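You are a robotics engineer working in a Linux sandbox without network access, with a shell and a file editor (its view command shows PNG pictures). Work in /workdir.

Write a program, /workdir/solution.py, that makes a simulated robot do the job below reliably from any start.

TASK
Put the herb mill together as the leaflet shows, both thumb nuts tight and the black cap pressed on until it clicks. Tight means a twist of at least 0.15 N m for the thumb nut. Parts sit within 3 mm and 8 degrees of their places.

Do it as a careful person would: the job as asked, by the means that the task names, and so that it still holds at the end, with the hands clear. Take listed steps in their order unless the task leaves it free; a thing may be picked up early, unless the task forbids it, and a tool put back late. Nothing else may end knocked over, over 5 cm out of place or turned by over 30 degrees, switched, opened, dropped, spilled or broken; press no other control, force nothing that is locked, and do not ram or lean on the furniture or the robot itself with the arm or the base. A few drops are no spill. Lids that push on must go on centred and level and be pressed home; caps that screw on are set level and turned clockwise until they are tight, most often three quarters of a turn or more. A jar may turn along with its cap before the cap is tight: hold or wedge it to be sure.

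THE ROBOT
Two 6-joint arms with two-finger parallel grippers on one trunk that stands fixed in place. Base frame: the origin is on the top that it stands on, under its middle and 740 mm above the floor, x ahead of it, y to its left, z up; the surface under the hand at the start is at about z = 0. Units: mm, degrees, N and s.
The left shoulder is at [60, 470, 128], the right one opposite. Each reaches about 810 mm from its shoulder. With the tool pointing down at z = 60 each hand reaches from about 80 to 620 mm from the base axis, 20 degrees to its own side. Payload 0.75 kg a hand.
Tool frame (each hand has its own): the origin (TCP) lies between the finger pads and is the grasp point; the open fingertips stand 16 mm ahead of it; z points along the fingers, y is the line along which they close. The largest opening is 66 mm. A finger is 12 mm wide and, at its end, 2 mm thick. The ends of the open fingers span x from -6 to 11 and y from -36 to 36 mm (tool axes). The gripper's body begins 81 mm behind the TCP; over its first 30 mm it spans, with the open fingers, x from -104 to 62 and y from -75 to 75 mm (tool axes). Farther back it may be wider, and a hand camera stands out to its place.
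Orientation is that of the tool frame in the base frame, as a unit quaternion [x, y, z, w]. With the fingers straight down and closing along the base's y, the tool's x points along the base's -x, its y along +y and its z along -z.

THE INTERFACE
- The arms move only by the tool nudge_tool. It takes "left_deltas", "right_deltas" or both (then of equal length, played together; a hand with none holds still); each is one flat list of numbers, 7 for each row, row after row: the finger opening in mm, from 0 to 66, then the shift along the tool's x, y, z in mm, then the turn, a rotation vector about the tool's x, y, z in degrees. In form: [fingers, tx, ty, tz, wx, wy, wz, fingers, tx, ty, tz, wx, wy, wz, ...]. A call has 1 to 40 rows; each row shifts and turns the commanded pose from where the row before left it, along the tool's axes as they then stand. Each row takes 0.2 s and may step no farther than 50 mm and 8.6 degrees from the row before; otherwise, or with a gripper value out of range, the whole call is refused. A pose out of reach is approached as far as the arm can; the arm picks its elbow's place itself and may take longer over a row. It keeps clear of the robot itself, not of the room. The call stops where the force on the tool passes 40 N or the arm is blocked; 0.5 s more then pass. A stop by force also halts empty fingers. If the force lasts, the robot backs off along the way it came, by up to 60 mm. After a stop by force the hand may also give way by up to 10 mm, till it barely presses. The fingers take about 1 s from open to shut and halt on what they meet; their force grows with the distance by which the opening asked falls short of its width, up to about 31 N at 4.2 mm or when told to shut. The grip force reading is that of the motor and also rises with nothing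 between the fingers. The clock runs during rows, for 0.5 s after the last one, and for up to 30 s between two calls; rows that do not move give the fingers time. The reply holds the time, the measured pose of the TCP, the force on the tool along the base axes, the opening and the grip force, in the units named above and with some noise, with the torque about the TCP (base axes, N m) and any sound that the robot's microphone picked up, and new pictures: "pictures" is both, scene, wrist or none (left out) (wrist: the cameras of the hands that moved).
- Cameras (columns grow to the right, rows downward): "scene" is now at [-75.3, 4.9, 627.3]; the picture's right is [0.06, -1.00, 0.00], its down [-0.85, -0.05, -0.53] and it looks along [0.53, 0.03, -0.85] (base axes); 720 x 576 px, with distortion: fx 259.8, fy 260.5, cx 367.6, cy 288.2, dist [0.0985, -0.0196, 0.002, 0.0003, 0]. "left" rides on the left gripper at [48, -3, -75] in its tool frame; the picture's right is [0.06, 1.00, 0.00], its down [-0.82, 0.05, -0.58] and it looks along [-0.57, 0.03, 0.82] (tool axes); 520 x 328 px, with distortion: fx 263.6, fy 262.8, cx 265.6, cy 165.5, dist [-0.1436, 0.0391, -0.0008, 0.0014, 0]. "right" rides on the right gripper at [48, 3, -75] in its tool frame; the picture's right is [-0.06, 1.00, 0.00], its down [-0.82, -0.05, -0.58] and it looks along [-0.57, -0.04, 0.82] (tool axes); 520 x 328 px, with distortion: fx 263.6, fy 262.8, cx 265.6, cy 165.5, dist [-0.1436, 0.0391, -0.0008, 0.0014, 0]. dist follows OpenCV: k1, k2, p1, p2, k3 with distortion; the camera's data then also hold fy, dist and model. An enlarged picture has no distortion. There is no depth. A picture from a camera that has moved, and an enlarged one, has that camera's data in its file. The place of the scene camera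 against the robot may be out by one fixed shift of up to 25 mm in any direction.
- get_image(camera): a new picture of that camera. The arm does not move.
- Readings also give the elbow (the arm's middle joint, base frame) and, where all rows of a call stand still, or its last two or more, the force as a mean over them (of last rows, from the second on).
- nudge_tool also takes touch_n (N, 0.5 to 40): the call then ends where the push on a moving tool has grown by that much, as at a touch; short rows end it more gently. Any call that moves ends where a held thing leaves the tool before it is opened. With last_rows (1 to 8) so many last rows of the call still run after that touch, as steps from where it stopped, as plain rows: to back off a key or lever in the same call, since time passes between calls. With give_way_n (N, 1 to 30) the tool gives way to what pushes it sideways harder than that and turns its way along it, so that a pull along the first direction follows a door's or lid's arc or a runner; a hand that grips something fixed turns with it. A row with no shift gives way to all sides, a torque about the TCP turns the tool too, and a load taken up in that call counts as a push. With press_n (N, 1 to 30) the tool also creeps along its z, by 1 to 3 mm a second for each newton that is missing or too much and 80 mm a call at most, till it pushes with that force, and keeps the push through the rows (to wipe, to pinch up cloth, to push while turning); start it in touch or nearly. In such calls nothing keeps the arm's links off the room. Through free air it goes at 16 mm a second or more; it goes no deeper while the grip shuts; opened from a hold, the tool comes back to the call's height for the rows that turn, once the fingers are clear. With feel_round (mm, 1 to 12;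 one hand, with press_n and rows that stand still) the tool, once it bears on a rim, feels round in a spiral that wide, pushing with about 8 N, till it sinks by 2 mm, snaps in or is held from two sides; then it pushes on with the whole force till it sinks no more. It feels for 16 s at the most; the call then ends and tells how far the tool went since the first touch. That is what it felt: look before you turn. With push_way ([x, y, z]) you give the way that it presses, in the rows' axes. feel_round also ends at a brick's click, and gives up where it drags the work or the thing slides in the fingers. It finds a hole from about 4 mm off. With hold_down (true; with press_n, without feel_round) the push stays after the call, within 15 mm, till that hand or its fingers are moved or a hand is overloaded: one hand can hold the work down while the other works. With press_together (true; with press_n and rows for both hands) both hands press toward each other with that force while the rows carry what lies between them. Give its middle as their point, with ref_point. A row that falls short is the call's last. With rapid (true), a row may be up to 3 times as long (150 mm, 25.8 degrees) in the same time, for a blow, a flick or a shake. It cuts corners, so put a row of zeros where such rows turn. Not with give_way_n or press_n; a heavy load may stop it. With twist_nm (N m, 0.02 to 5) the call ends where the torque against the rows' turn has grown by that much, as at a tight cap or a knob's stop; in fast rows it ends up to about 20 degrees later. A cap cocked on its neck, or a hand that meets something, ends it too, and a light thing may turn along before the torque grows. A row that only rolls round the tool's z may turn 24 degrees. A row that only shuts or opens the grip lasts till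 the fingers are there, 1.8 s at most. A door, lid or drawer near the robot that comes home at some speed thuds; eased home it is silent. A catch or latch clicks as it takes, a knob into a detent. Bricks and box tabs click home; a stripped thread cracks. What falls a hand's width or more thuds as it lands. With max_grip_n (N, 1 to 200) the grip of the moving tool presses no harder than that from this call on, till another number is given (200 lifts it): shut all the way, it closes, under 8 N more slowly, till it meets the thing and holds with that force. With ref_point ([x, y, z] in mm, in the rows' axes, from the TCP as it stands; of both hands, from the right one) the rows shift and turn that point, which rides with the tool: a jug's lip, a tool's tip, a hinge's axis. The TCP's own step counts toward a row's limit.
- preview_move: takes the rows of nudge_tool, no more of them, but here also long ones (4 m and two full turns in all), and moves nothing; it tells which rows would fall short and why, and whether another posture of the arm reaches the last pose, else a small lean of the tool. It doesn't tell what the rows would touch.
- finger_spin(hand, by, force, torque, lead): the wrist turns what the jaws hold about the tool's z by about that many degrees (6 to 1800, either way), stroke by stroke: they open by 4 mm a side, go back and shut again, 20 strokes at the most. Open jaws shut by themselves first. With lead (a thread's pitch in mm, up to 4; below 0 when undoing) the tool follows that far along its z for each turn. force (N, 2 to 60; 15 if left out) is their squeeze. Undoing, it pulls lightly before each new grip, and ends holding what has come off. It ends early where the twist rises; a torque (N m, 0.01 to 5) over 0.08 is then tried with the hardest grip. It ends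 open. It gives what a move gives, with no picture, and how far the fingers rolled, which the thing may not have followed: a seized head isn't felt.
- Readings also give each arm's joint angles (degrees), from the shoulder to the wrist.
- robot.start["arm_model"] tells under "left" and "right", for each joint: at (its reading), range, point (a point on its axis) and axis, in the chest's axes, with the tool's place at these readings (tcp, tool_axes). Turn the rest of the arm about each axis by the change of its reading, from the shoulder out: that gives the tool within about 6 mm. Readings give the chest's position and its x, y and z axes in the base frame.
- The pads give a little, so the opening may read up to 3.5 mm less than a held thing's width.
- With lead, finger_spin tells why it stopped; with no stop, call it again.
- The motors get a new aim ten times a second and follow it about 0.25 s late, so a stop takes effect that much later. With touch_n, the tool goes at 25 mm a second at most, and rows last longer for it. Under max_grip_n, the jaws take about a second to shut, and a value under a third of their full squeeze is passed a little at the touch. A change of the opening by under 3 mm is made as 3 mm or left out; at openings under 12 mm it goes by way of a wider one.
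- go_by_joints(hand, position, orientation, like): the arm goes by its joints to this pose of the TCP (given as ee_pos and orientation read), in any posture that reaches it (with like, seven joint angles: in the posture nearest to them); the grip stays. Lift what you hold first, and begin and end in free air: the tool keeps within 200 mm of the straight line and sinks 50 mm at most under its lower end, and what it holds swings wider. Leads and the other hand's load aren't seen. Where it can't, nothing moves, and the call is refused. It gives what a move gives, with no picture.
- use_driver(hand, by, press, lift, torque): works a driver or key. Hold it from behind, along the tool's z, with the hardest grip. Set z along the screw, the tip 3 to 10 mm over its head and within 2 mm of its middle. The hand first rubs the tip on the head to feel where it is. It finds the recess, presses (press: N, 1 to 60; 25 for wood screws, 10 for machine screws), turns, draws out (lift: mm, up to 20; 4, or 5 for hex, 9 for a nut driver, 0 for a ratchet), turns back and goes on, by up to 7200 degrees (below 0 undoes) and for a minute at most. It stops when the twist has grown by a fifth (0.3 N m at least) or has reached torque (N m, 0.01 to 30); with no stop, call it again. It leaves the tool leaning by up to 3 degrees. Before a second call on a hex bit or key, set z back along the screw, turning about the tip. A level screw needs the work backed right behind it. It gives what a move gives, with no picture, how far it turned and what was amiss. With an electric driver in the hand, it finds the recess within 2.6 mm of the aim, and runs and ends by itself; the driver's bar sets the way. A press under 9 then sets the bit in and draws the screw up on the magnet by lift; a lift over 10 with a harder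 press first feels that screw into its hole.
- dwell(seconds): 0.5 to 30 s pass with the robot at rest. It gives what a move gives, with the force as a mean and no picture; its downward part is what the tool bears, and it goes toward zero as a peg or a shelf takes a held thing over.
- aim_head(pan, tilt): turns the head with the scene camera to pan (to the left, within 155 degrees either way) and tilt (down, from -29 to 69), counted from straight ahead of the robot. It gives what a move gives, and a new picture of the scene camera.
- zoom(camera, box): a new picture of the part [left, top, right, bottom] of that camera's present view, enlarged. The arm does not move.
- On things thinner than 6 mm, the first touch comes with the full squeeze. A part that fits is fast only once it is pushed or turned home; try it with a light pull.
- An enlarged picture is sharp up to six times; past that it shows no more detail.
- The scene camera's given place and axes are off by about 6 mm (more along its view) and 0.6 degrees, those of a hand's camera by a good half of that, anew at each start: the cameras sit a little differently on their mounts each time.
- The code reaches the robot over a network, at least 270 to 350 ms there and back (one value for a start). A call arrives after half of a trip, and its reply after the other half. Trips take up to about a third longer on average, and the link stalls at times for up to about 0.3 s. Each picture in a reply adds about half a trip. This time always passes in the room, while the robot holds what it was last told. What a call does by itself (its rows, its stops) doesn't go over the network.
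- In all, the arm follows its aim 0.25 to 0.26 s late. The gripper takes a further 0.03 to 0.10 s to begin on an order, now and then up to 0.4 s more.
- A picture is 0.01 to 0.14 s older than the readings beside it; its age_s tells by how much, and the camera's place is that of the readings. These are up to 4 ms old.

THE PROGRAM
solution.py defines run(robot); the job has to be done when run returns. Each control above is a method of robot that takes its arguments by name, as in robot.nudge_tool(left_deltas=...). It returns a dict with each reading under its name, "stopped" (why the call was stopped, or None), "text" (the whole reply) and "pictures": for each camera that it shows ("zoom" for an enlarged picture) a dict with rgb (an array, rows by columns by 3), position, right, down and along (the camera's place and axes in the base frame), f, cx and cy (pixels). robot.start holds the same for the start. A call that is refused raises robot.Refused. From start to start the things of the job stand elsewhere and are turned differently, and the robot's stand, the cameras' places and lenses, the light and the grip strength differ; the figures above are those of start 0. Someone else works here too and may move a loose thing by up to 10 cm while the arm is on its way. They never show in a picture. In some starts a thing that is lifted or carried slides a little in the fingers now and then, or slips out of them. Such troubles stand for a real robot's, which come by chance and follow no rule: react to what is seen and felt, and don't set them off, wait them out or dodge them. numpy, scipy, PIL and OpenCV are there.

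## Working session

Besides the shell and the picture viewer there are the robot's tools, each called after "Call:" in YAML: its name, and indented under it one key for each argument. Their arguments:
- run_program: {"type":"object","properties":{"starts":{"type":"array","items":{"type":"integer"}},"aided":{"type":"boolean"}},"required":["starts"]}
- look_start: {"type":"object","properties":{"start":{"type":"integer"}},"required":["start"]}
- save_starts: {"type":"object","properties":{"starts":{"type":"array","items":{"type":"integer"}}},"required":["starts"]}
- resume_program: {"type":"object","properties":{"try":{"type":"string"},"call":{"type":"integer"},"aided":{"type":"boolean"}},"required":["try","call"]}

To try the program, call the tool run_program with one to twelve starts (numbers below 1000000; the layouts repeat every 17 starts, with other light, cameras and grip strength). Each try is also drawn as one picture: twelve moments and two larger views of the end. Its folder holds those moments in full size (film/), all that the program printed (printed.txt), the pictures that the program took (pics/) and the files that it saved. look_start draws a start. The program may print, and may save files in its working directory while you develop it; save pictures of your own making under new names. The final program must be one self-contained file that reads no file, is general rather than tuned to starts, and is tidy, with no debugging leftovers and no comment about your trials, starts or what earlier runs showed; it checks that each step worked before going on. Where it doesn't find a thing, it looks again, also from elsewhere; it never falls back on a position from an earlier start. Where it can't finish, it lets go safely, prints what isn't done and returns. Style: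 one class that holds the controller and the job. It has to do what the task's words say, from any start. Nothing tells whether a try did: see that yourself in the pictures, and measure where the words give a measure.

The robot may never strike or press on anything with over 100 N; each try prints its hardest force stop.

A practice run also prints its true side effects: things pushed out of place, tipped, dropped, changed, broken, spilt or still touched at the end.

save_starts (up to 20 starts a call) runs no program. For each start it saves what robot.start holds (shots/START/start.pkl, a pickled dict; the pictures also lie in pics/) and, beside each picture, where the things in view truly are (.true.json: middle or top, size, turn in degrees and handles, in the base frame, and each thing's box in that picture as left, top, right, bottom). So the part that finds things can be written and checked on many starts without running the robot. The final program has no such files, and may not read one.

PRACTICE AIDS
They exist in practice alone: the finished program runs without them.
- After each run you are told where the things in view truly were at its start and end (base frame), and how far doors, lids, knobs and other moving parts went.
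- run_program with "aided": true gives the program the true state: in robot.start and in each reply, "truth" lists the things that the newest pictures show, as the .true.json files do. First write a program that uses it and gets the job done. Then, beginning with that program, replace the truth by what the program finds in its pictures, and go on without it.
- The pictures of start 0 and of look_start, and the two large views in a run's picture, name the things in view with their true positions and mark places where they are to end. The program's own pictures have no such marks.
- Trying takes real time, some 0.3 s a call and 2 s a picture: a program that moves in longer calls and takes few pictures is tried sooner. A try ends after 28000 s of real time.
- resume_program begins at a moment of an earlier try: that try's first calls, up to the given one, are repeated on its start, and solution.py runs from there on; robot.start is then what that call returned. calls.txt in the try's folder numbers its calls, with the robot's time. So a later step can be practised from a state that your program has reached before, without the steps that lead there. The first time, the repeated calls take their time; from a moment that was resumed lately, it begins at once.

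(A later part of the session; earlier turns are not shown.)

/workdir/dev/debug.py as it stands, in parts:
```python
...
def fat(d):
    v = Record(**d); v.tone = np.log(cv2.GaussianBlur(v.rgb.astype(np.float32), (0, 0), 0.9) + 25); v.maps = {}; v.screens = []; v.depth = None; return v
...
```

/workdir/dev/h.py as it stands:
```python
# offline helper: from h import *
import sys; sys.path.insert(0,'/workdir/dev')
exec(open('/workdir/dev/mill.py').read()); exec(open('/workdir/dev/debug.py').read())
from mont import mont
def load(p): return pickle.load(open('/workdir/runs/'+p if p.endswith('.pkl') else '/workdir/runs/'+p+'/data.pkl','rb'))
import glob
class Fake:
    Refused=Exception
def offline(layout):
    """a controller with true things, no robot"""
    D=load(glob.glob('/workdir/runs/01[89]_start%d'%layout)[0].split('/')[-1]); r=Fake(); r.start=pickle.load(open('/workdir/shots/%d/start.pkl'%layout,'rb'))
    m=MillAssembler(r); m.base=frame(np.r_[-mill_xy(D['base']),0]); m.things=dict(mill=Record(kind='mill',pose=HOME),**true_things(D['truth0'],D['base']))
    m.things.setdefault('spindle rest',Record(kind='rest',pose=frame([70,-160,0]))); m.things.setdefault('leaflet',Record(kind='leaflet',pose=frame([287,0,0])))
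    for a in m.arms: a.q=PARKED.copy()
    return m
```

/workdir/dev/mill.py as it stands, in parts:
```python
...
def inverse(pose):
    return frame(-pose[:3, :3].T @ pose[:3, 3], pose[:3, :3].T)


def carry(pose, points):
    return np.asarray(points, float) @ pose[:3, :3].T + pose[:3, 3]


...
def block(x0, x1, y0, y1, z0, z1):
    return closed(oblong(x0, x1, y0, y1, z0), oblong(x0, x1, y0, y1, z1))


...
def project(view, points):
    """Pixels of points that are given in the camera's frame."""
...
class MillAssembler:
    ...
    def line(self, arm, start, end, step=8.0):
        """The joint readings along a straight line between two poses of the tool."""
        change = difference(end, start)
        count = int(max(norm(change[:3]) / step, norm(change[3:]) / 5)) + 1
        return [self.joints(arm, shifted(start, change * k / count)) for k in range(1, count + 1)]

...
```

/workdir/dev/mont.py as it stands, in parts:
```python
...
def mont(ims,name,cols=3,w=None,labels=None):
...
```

View /workdir/m.png

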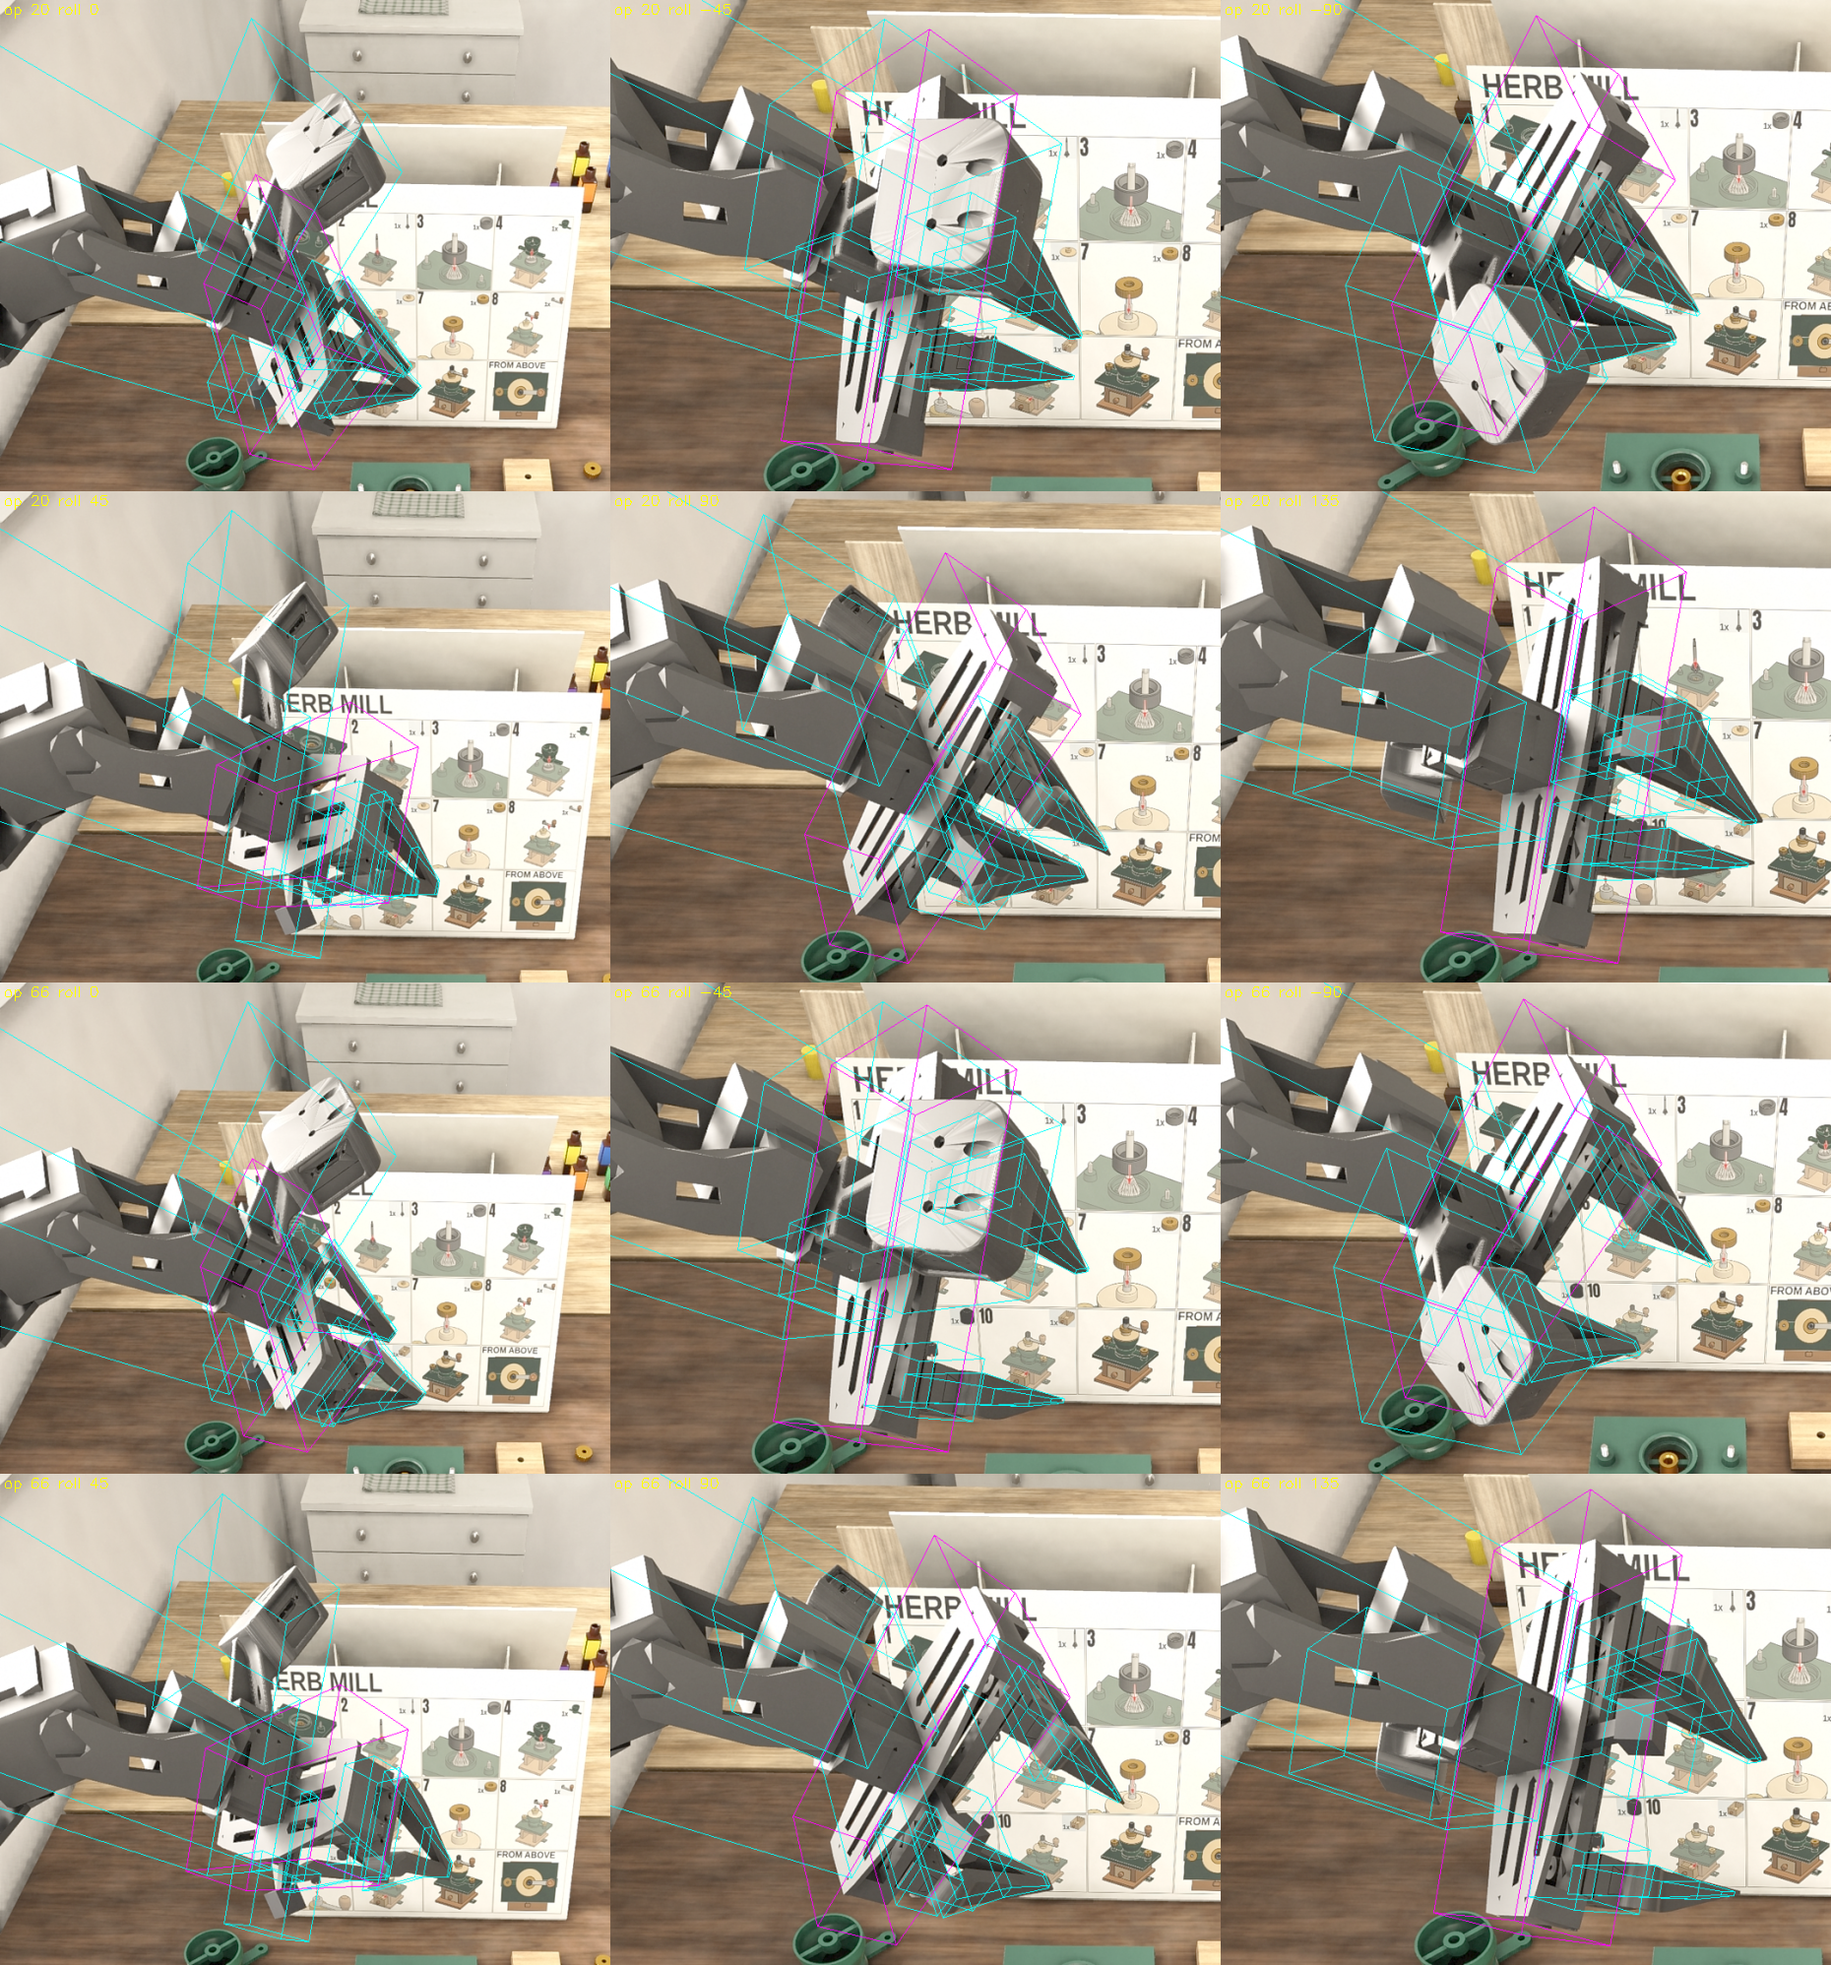

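```bash
cd /workdir/dev; cat > t51.py <<'E'
from h import *
ims=[];labs=[]
B=list(map(float,sys.argv[1:7]))
for k in (1,2,4,5):
    d=pickle.load(open('/workdir/runs/057_start0/g%02d.pkl'%k,'rb')); v=fat(d['view']); im=v.rgb.copy(); im=np.clip((im/255.)**0.6*255,0,255).astype(np.uint8)
    c=block(*B)[1:3].reshape(-1,3)
    P=project(v,carry(inverse(v.pose)@d['tool'],c)).round().astype(int)
    for i in range(4):
        for a,b in ((i,(i+1)%4),(4+i,4+(i+1)%4),(i,4+i)): cv2.line(im,tuple(map(int,P[a])),tuple(map(int,P[b])),(255,0,255),1)
    ims.append(im[:,170:620]); labs.append('op %.0f roll %d'%(d['op'],d['roll']))
mont(ims,'/workdir/m.png',4,450,labs)
E
python3 t51.py -32 30 -75 75 -99 -81
```

```text
(no output)
```

View /workdir/m.png

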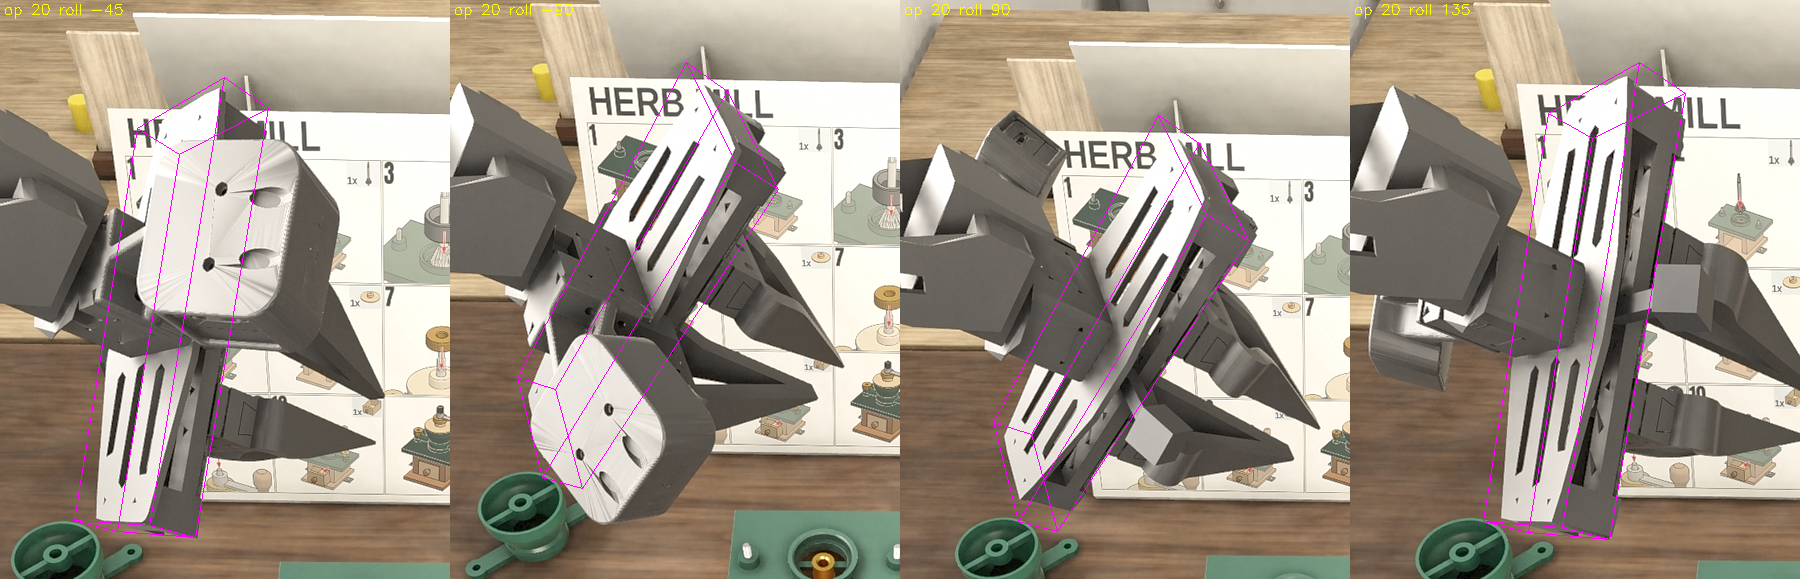

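```bash
cd /workdir/dev; ls; wc -l src/*; ls /workdir; cat build.py
```

```text
__pycache__
a.txt
arm.py
b.txt
ba.py
ba0.py
ba2.py
build.py
core.py
debug.py
e.py
ed.py
found.pkl
ft0.pkl
ft1.pkl
h.py
hyps0.pkl
hyps1.pkl
kin.py
lib.py
mill.py
mm.py
models.py
mon.sh
mon.txt
mont.py
mv.pkl
mv2.pkl
mv3.pkl
parts0.pkl
parts0.py
src
src_043
src_046
src_051
src_052
src_055
t1.py
t10.py
t11.py
t12.py
t13.py
t14.py
t15.py
t16.py
t17.py
t18.py
t19.py
t2.py
t20.py
t21.py
t22.py
t23.py
t24.py
t25.py
t26.py
t3.py
t30.py
t31.py
t32.py
t33.py
t34.py
t35.py
t36.py
t37.py
t38.py
t39.py
t4.py
t40.py
t41.py
t42.py
t43.py
t44.py
t45.py
t46.py
t47.py
t48.py
t49.py
t5.py
t50.py
t51.py
t6.py
t7.py
t8.py
t9.py
x1.py
x10.py
x11.py
x12.py
x13.py
x14.py
x2.py
x3.py
x4.py
x5.py
x6.py
x7.py
x8.py
x9.py
   188 src/10_geometry.py
   242 src/20_shapes.py
   284 src/30_vision.py
    82 src/40_arm.py
   421 src/50_controller.py
   164 src/60_finding.py
   362 src/70_handling.py
    85 src/80_job.py
   144 src/85_rest.py
   119 src/90_run.py
  2091 total
dev
m.png
m1.png
pics
runs
sheet.py
sheet0.png
sheet1.png
shots
solution.py
start0
import glob,sys
src=''.join(open(f).read() for f in sorted(glob.glob('/workdir/dev/src/*.py')))
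open('/workdir/dev/mill.py','w').write(src)
if len(sys.argv)>1 and sys.argv[1]=='final': open('/workdir/solution.py','w').write(src)
elif len(sys.argv)>1: open('/workdir/solution.py','w').write(src+'\n'+open('/workdir/dev/debug.py').read()+'\n'+open(f'/workdir/dev/{sys.argv[1]}.py').read())
```

```bash
cd /workdir/dev; cat src/20_shapes.py
```

```text
# ------------------------------------------------- the mill and its parts

STUD_Y, SPINDLE_TOP, FLOOR, PLATE = 60.0, 168.0, 7.0, 67.1
ORDER = ["spindle", "ring", "hopper", "first nut", "second nut", "lid", "collar", "crank", "cap", "box"]
KIND = {"hopper": "hopper", "box": "box", "lid": "lid", "spindle rest": "rest", "crank": "crank", "ring": "ring",
        "spindle": "spindle", "collar": "collar", "first nut": "nut", "second nut": "nut", "cap": "cap"}
LIKENESS = {"hopper": 0.7, "box": 0.72, "lid": 0.68, "rest": 0.74, "crank": 0.73, "ring": 0.7, "spindle": 0.73,
            "collar": 0.73, "nut": 0.74, "cap": 0.77}      # the least share of a thing's edges that must fit
EVIDENCE = {"hopper": 250, "box": 200, "lid": 100, "crank": 130, "ring": 80, "spindle": 70,
            "collar": 60, "nut": 33, "cap": 38}      # the least evidence for a fallen part


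def mill_lofts():
    corner = np.arctan2(76, 54)
    angle = np.r_[np.linspace(-corner, corner, 13)[:-1], np.linspace(corner, np.pi - corner, 9)[:-1]]
    ways = np.c_[np.cos(np.r_[angle, angle + np.pi]), np.sin(np.r_[angle, angle + np.pi])]
    rim = 1 / np.max(np.abs(ways) / [54, 76], 1)[:, None]
    plate = np.array([np.c_[ways * r, np.full(len(ways), z)] for r, z in (
        (19.5, 57.9), (rim, 57.9), (rim, 67.1), (27.9, 67.1), (27.9, 74.5), (24.5, 74.5), (23.5, 73.5),
        (23.5, 67.4), (19.5, 67.4), (19.5, 57.9))])
    wall = block(-49.5, 50, 30.1, 44.7, 6.5, 57.9)
    stud = lathe([(8.6, 67.1), (8.1, 75.3), (3.1, 75.3), (3.1, 87.4), (2.5, 88), (0, 88)], (0, STUD_Y), 24)
    return [plate, wall, mirrored(wall), stud, mirrored(stud), block(-77.9, 55.8, -56, 56, 0, 6.5),
            block(-11.9, 11.9, -78.2, 78.2, 0, 2.1), block(-49.5, -39, -30.1, 30.1, 48, 57.9),
            lathe([(9.3, 50), (9.3, 67.8), (5.6, 67.8), (3.8, 66), (3.8, 50)], sides=32)]


def spindle_lofts():
    return [lathe([(0, 0), (2.7, 0), (3.7, 1), (3.7, 15.1), (14.9, 15.1), (6.1, 35.4), (4.8, 35.4), (4.8, 92.6),
                   (4.1, 93.4), (0, 93.4)], sides=32),
            lathe([(4.5, 93.4), (4.5, 105.1), (3, 106.4), (0, 106.4)], sides=6, phase=30),
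            lathe([(3, 106.4), (3, 114), (2, 115), (0, 115)], sides=24)]


def hopper_lofts():
    ear = prism(tongue(25, STUD_Y, 9.55), 0, 5.9)
    hole = lathe([(3.21, 5.91), (3.2, 5.91), (3.2, 0)], (STUD_Y, 0), 20)
    bridge = block(9.3, 34, -2.8, 2.8, 42, 45.7)
    return [lathe([(25, 0), (28.1, 0), (28.1, 12.1), (20.7, 12.4), (36.1, 35.9), (36.1, 48), (33.1, 48),
                   (33.1, 35.9), (17.7, 12.4), (25, 0)]),
            lathe([(4.9, 36), (10.3, 36), (10.3, 48), (4.9, 48), (4.9, 36)], sides=24),
            *[loft * [s, s, 1] for loft in (ear, hole, bridge) for s in (1, -1)]]


def crank_lofts():
    return [lathe([(0, 0), (9.1, 0), (9.1, 12), (0, 12)], sides=32), block(7, 65.2, -5.6, 5.6, 0.1, 3.1),
            lathe([(4.56, 12.01), (4.55, 12.01), (4.55, 9)], sides=6, phase=30),
            lathe([(5.9, 3.1), (5.9, 8.6), (10.85, 17.3), (10.85, 28), (6, 33), (0, 33)], (57.6, 0), 32)]


def box_lofts():
    def ring(front, back, side, cut, z):
        return [(front, -side, z), (back - 2.3 * cut, -side, z), (back, cut - side, z), (back, side - cut, z),
                (back - 2.3 * cut, side, z), (front, side, z)]

    knob = lathe([(0, -52.5), (7.1, -52.5), (7.7, -51.9), (7.7, -42.6), (3.8, -42.6), (3.8, -35.5)], (0, 20), 20)
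    return [closed(*[ring(-35.5, 52.5, 29, 2.6, z) for z in (0, 38)],
                   *[ring(-27.3, 46.6, 24.9, 0.1, z) for z in (38, 4.8)]), knob[..., [2, 0, 1]]]


def leaflet_lofts():
    return [closed(oblong(-96, -93, -210, 210, 1), oblong(53, 56, -210, 210, 265)), block(-90, 96, -210, 210, 0, 2)]


LOFTS = {
    "mill": mill_lofts(), "leaflet": leaflet_lofts(), "spindle": spindle_lofts(), "hopper": hopper_lofts(),
    "crank": crank_lofts(), "box": box_lofts(),
    "rest": [block(-32, 32, -32, 32, 0, 22), lathe([(4.51, 22.01), (4.5, 22.01), (4.5, 17)])],
    "ring": [lathe([(16.5, 0), (23, 0), (23, 19), (22, 20), (17.4, 20), (12.9, 11.8), (16.5, 0)])],
    "nut": [lathe([(3.2, 0), (7.2, 0), (7.2, 4.3), (11.6, 4.3), (11.6, 14), (3.2, 14), (3.2, 0)])],
    "lid": [lathe([(5.2, 0), (37, 0), (37, 3), (12.1, 3), (12.1, 15), (5.2, 15), (5.2, 0)])],
    "collar": [lathe([(5.15, 0), (16.3, 0), (16.3, 10), (6.3, 10), (5.15, 8.8), (5.15, 0)])],
    "cap": [lathe([(3.1, 5), (3.1, 1.1), (4.2, 0), (8.8, 0), (8.8, 11.4), (5, 15), (0, 15)])],
}
SHAPES = {kind: solid(lofts, {"mill": 1.5, "leaflet": 4}.get(kind, 1)) for kind, lofts in LOFTS.items()}
SPACING = {kind: {"mill": 4.5, "leaflet": 10}.get(kind, 3) for kind in SHAPES}
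CLOUDS = {kind: surface(shape, SPACING[kind]) for kind, shape in SHAPES.items()}
# For each part that is held about its axis: the width there, the height of the grip from above and from
# below, the lowest height for the fingertips, and the best lean of the hand (below 0 its camera is on top).
GRIPS = {"spindle": (9.6, 66, 66, 45, 24), "ring": (46, 15, 4, 8.6, 16), "hopper": (20.6, 43.5, 6, 36, -16),
         "nut": (23.2, 9, 7.5, 3.5, 0), "lid": (24.2, 10, 7, 4.4, -24), "collar": (33.3, 6.5, 3.5, 1.4, -24),
         "crank": (16, 7.5, 4, 1.6, -24), "cap": (17.5, 8, 3.5, 2, -24)}
# The height of each part in its place, and the heights above that at which it meets a hole or a pin.
SEATS = {"spindle": (52.7, [15.1]), "ring": (67.5, [100, 7]), "hopper": (76, [56, 12]), "nut": (82, [6]),
         "lid": (124, [44]), "collar": (139, [29]), "crank": (149, [19, 10]), "cap": (161, [7])}
BOX_DEPTH = 88.0    # how far the box goes into the mill
KNOB = np.array([-53.0, 0.0, 20.0])     # the end of the box's knob
CRANK_KNOB = np.array([57.6, 0.0, 22.6])    # the middle of the crank's knob
STROKE = 40.0       # how far the fingers can turn a nut beside the hopper
TWIST = 0.19        # N m that a nut has to withstand; 0.15 counts as tight
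PERIOD = {"box": 360, "crank": 360, "leaflet": 360, "hopper": 180, "rest": 90}     # of the looks of what is not round


# ------------------------------------------------------------ the gripper

def finger_rings(opening, thickness):
    return np.array([[(-33, 7, -54), (36, 7, -54), (36, 21, -54), (-33, 21, -54)],
                     [(-15.6, 3.1, -14), (15.5, 3.1, -14), (15.5, thickness[0], -14), (-15.6, thickness[1], -14)],
                     [(-4.5, 0, 16), (5.7, 0, 16), (5.7, thickness[2], 16), (-4.5, thickness[2], 16)]]
                    ) + [0, opening / 2, 0]


def finger_solid(opening):
    """The fingers as their own camera sees them; only the edges near the tips are kept."""
    finger = closed(*finger_rings(opening, (5.7, 14.9, 0.55)))
    shape = solid([finger, mirrored(finger)], 0.7)
    near = shape.points[:, 2] > -13.9
    for field in ("points", "along", "left", "right", "crease", "length"):
        setattr(shape, field, getattr(shape, field)[near])
    return shape


@lru_cache(maxsize=None)
def hand_hull(opening):
    """Six-sided blocks that enclose the hand, as planes in the tool's frame; its body has room to spare."""
    rings = finger_rings(opening, (11.5, 11.5, 2))
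    finger = [closed(*rings[:2]), closed(*rings[1:]), block(-28, 28, opening / 2, opening / 2 + 28, -76, -52)]
    lofts = [*finger, *map(mirrored, finger), block(-41, 39, -78, 78, -112, -70), block(30, 71, -17, 17, -107, -69),
             block(-113, -30, -28, 28, -159, -95), block(-43, 43, -41, 41, -240, -112)]
    shape = solid(lofts, 1000)
    keep = np.tile(np.isin(np.arange(12), (0, 4, 5, 6, 7, 8)), len(lofts))
    normals = shape.normals[keep]
    return Record(normals=normals.astype(np.float32),
                  corners=np.concatenate([loft[1:3].reshape(-1, 3) for loft in lofts]),
                  levels=np.max(shape.faces[keep] @ normals[..., None], (1, 2)).astype(np.float32))


def hull_gap(hull, pose, cloud):
    """How far the hull, at the pose, keeps from the points."""
    points = (cloud - pose[:3, 3].astype(np.float32)) @ pose[:3, :3].astype(np.float32)
    points = points[np.all((points > hull.corners.min(0) - 30) & (points < hull.corners.max(0) + 30), 1)]
    heights = hull.normals @ points.T - hull.levels[:, None]
    return float(heights.reshape(len(heights) // 6, 6, -1).max(1).min(initial=30))


def slot(depth):
    """The box's pose with its rear end this far into the mill."""
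    return frame([depth - 102, 0, FLOOR])


def in_slot(pose, depth):
    """Whether a box in this pose is in its slot, at least so deep."""
    return slot(depth)[0, 3] < pose[0, 3] < 0 and abs(pose[1, 3]) < 8 and abs(heading(pose[:3, 0])) < 12 and slant(pose) < 12


def gripping(place, axes, past):
    """The tool's pose with the fingertips this far past a place."""
    return frame(place + axes[:, 2] * (past - 16), axes)


def touching_knob(axes):
    """The pose, in the box's frame, in which the shut fingers touch the end of its knob.

    Fingers that lean toward it lie against it with their sides, so that their thin tips do not dig in.
    """
    tool = gripping(KNOB, axes, np.clip(4 + 28 * axes[0, 2], 3, 13.5))
    while hull_gap(hand_hull(0), tool, CLOUDS["box"]) < 0:
        tool = frame([-1, 0, 0]) @ tool
    return tool


def seat_at(pose, *passes, cost=0):
    return Record(pose=pose, passes=passes, cost=cost)


def period(kind, pose):
    """The turn on the table after which a thing looks the same again; 0 if every turn does."""
    return PERIOD.get(kind, 0) if abs(pose[2, 2]) > 0.98 else 360


def twins(kind):
    """The turns about its own axis that leave a round part as it is."""
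    return np.array([HOME] if kind in PERIOD else [upright([0, 0, 0], yaw) for yaw in range(0, 360, 15)])


@lru_cache(maxsize=None)
def stances(kind):
    """The poses in which a part can rest on the table and that look unlike each other, the upright one first."""
    found, cloud = [HOME], CLOUDS[kind]
    faces = np.unique(ConvexHull(SHAPES[kind].faces.reshape(-1, 3)).equations.round(4), axis=0)
    heights = -(faces[:, :3] @ cloud.mean(0) + faces[:, 3])
    for face, height in sorted(zip(faces, heights), key=lambda entry: entry[1]):
        foot, down = cloud.mean(0) + height * face[:3], unit(face[:3])
        if kind not in PERIOD:
            down = np.array([norm(down[:2]), 0, down[2]])
        axes = turn([0, 180 - slant(frame(axes=np.tile(down, (3, 1)))), 0]) @ turn(UP * -heading(down))
        if np.all(faces[:, :3] @ foot + faces[:, 3] < 0.02) and all(axes[2] @ other[2, :3] < 0.95 for other in found):
            found.append(frame(UP * -(cloud @ axes[2]).min(), axes))
    return [stance for stance in found if stance[2, 3] < 54 and abs(wrap(slant(stance), 90)) < 35
            and (kind != "collar" or slant(stance) < 170)]      # the collar is the same either way up


def resting(kind, pose):
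    """The steady stances to put a part down in that lead no farther from upright than its pose is."""
    if kind == "spindle":       # it topples from its tip
        return stances(kind)[1:]
    return [stance for stance in stances(kind)
            if slant(stance) < slant(pose) + 20 and (70 < slant(stance) < 100 or abs(stance[2, 2]) > 0.85)]


def box_grasps(fallen):
    """Grasps across the box, and on its front wall."""
    for lean, yaw in product(range(-175, 176, 7), (0, 180)):
        steep = max(0, min(abs(lean), 180 - abs(lean)) - 40) / 15
        if abs(lean) < 65:
            yield from ((gripping([x, 0, 26], pointing(yaw, lean), 8), 58, 66, steep) for x in (-28, -16))
            yield from ((gripping([-31.4, y, 34.5], pointing(yaw + 90, lean), 4), 8.2, 20, 2 + steep) for y in (-14, 0, 14))
        elif fallen:
            yield gripping([-16, 0, 12], pointing(yaw, lean), 6), 58, 66, steep


def round_grasps(kind, fallen):
    """Grasps across a part's axis; to right a fallen part, also from its side and from below."""
    width, above, below, floor, best = GRIPS[kind]
    yaws = {"crank": range(30, 360, 60), "hopper": range(0, 360, 15)}.get(kind, [0])    # the crank's hub has six flats
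    ways = [(range(0, 57, 8), yaws, width, UP * above, above - floor)]
    if fallen:
        ways += [((48, 56) * (floor > 2), yaws, width, UP * above, above - 1.5),
                 ((90,), yaws, width, UP * (above + below) / 2, np.inf),
                 ((116, 124, 132, 140, 160, 180), yaws, 56.2 if kind == "hopper" else width, UP * below,
                  min(CLOUDS[kind][:, 2].max() - below - 1.5, 9))]
    if fallen and kind == "crank":
        ways += [(range(0, 181, 12), range(0, 360, 30), 21.7, CRANK_KNOB, 9)]
    for leans, yaws, width, place, room in ways:
        for lean, yaw in product(leans, yaws):
            across, along = np.sin(np.radians(lean)), abs(np.cos(np.radians(lean)))
            past = min((room - 5.7 * across) / along,
                       max((width / 2 - 1.5 - 5.7 * along) / across, 4) if across > 0.7 else 16)
            for way in {lean, -lean}:
                yield (gripping(place, pointing(yaw, way), past), width, min(width + 14, 66),
                       min(abs(way - best), 80) / 20 + (lean > 45) + 0.2 * max(0, 4 - past))


@lru_cache(maxsize=None)
def grasps(kind, fallen=False):
    """The ways to hold a part: the tool's pose in the part's frame, the width held and the opening before."""
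    cloud, usable = CLOUDS[kind].astype(np.float32), []
    for pose, width, opening, cost in box_grasps(fallen) if kind == "box" else round_grasps(kind, fallen):
        if all(hull_gap(hand_hull(opening), pose @ frame(UP * -back), cloud) > 0.8 for back in (0, 12, 25)):
            cramped = max(0, 6 - hull_gap(hand_hull(opening + 2), raised(pose, 5), cloud))
            usable.append(Record(pose=pose, width=width, opening=opening, cost=cost + 0.5 * cramped))
    return usable
```

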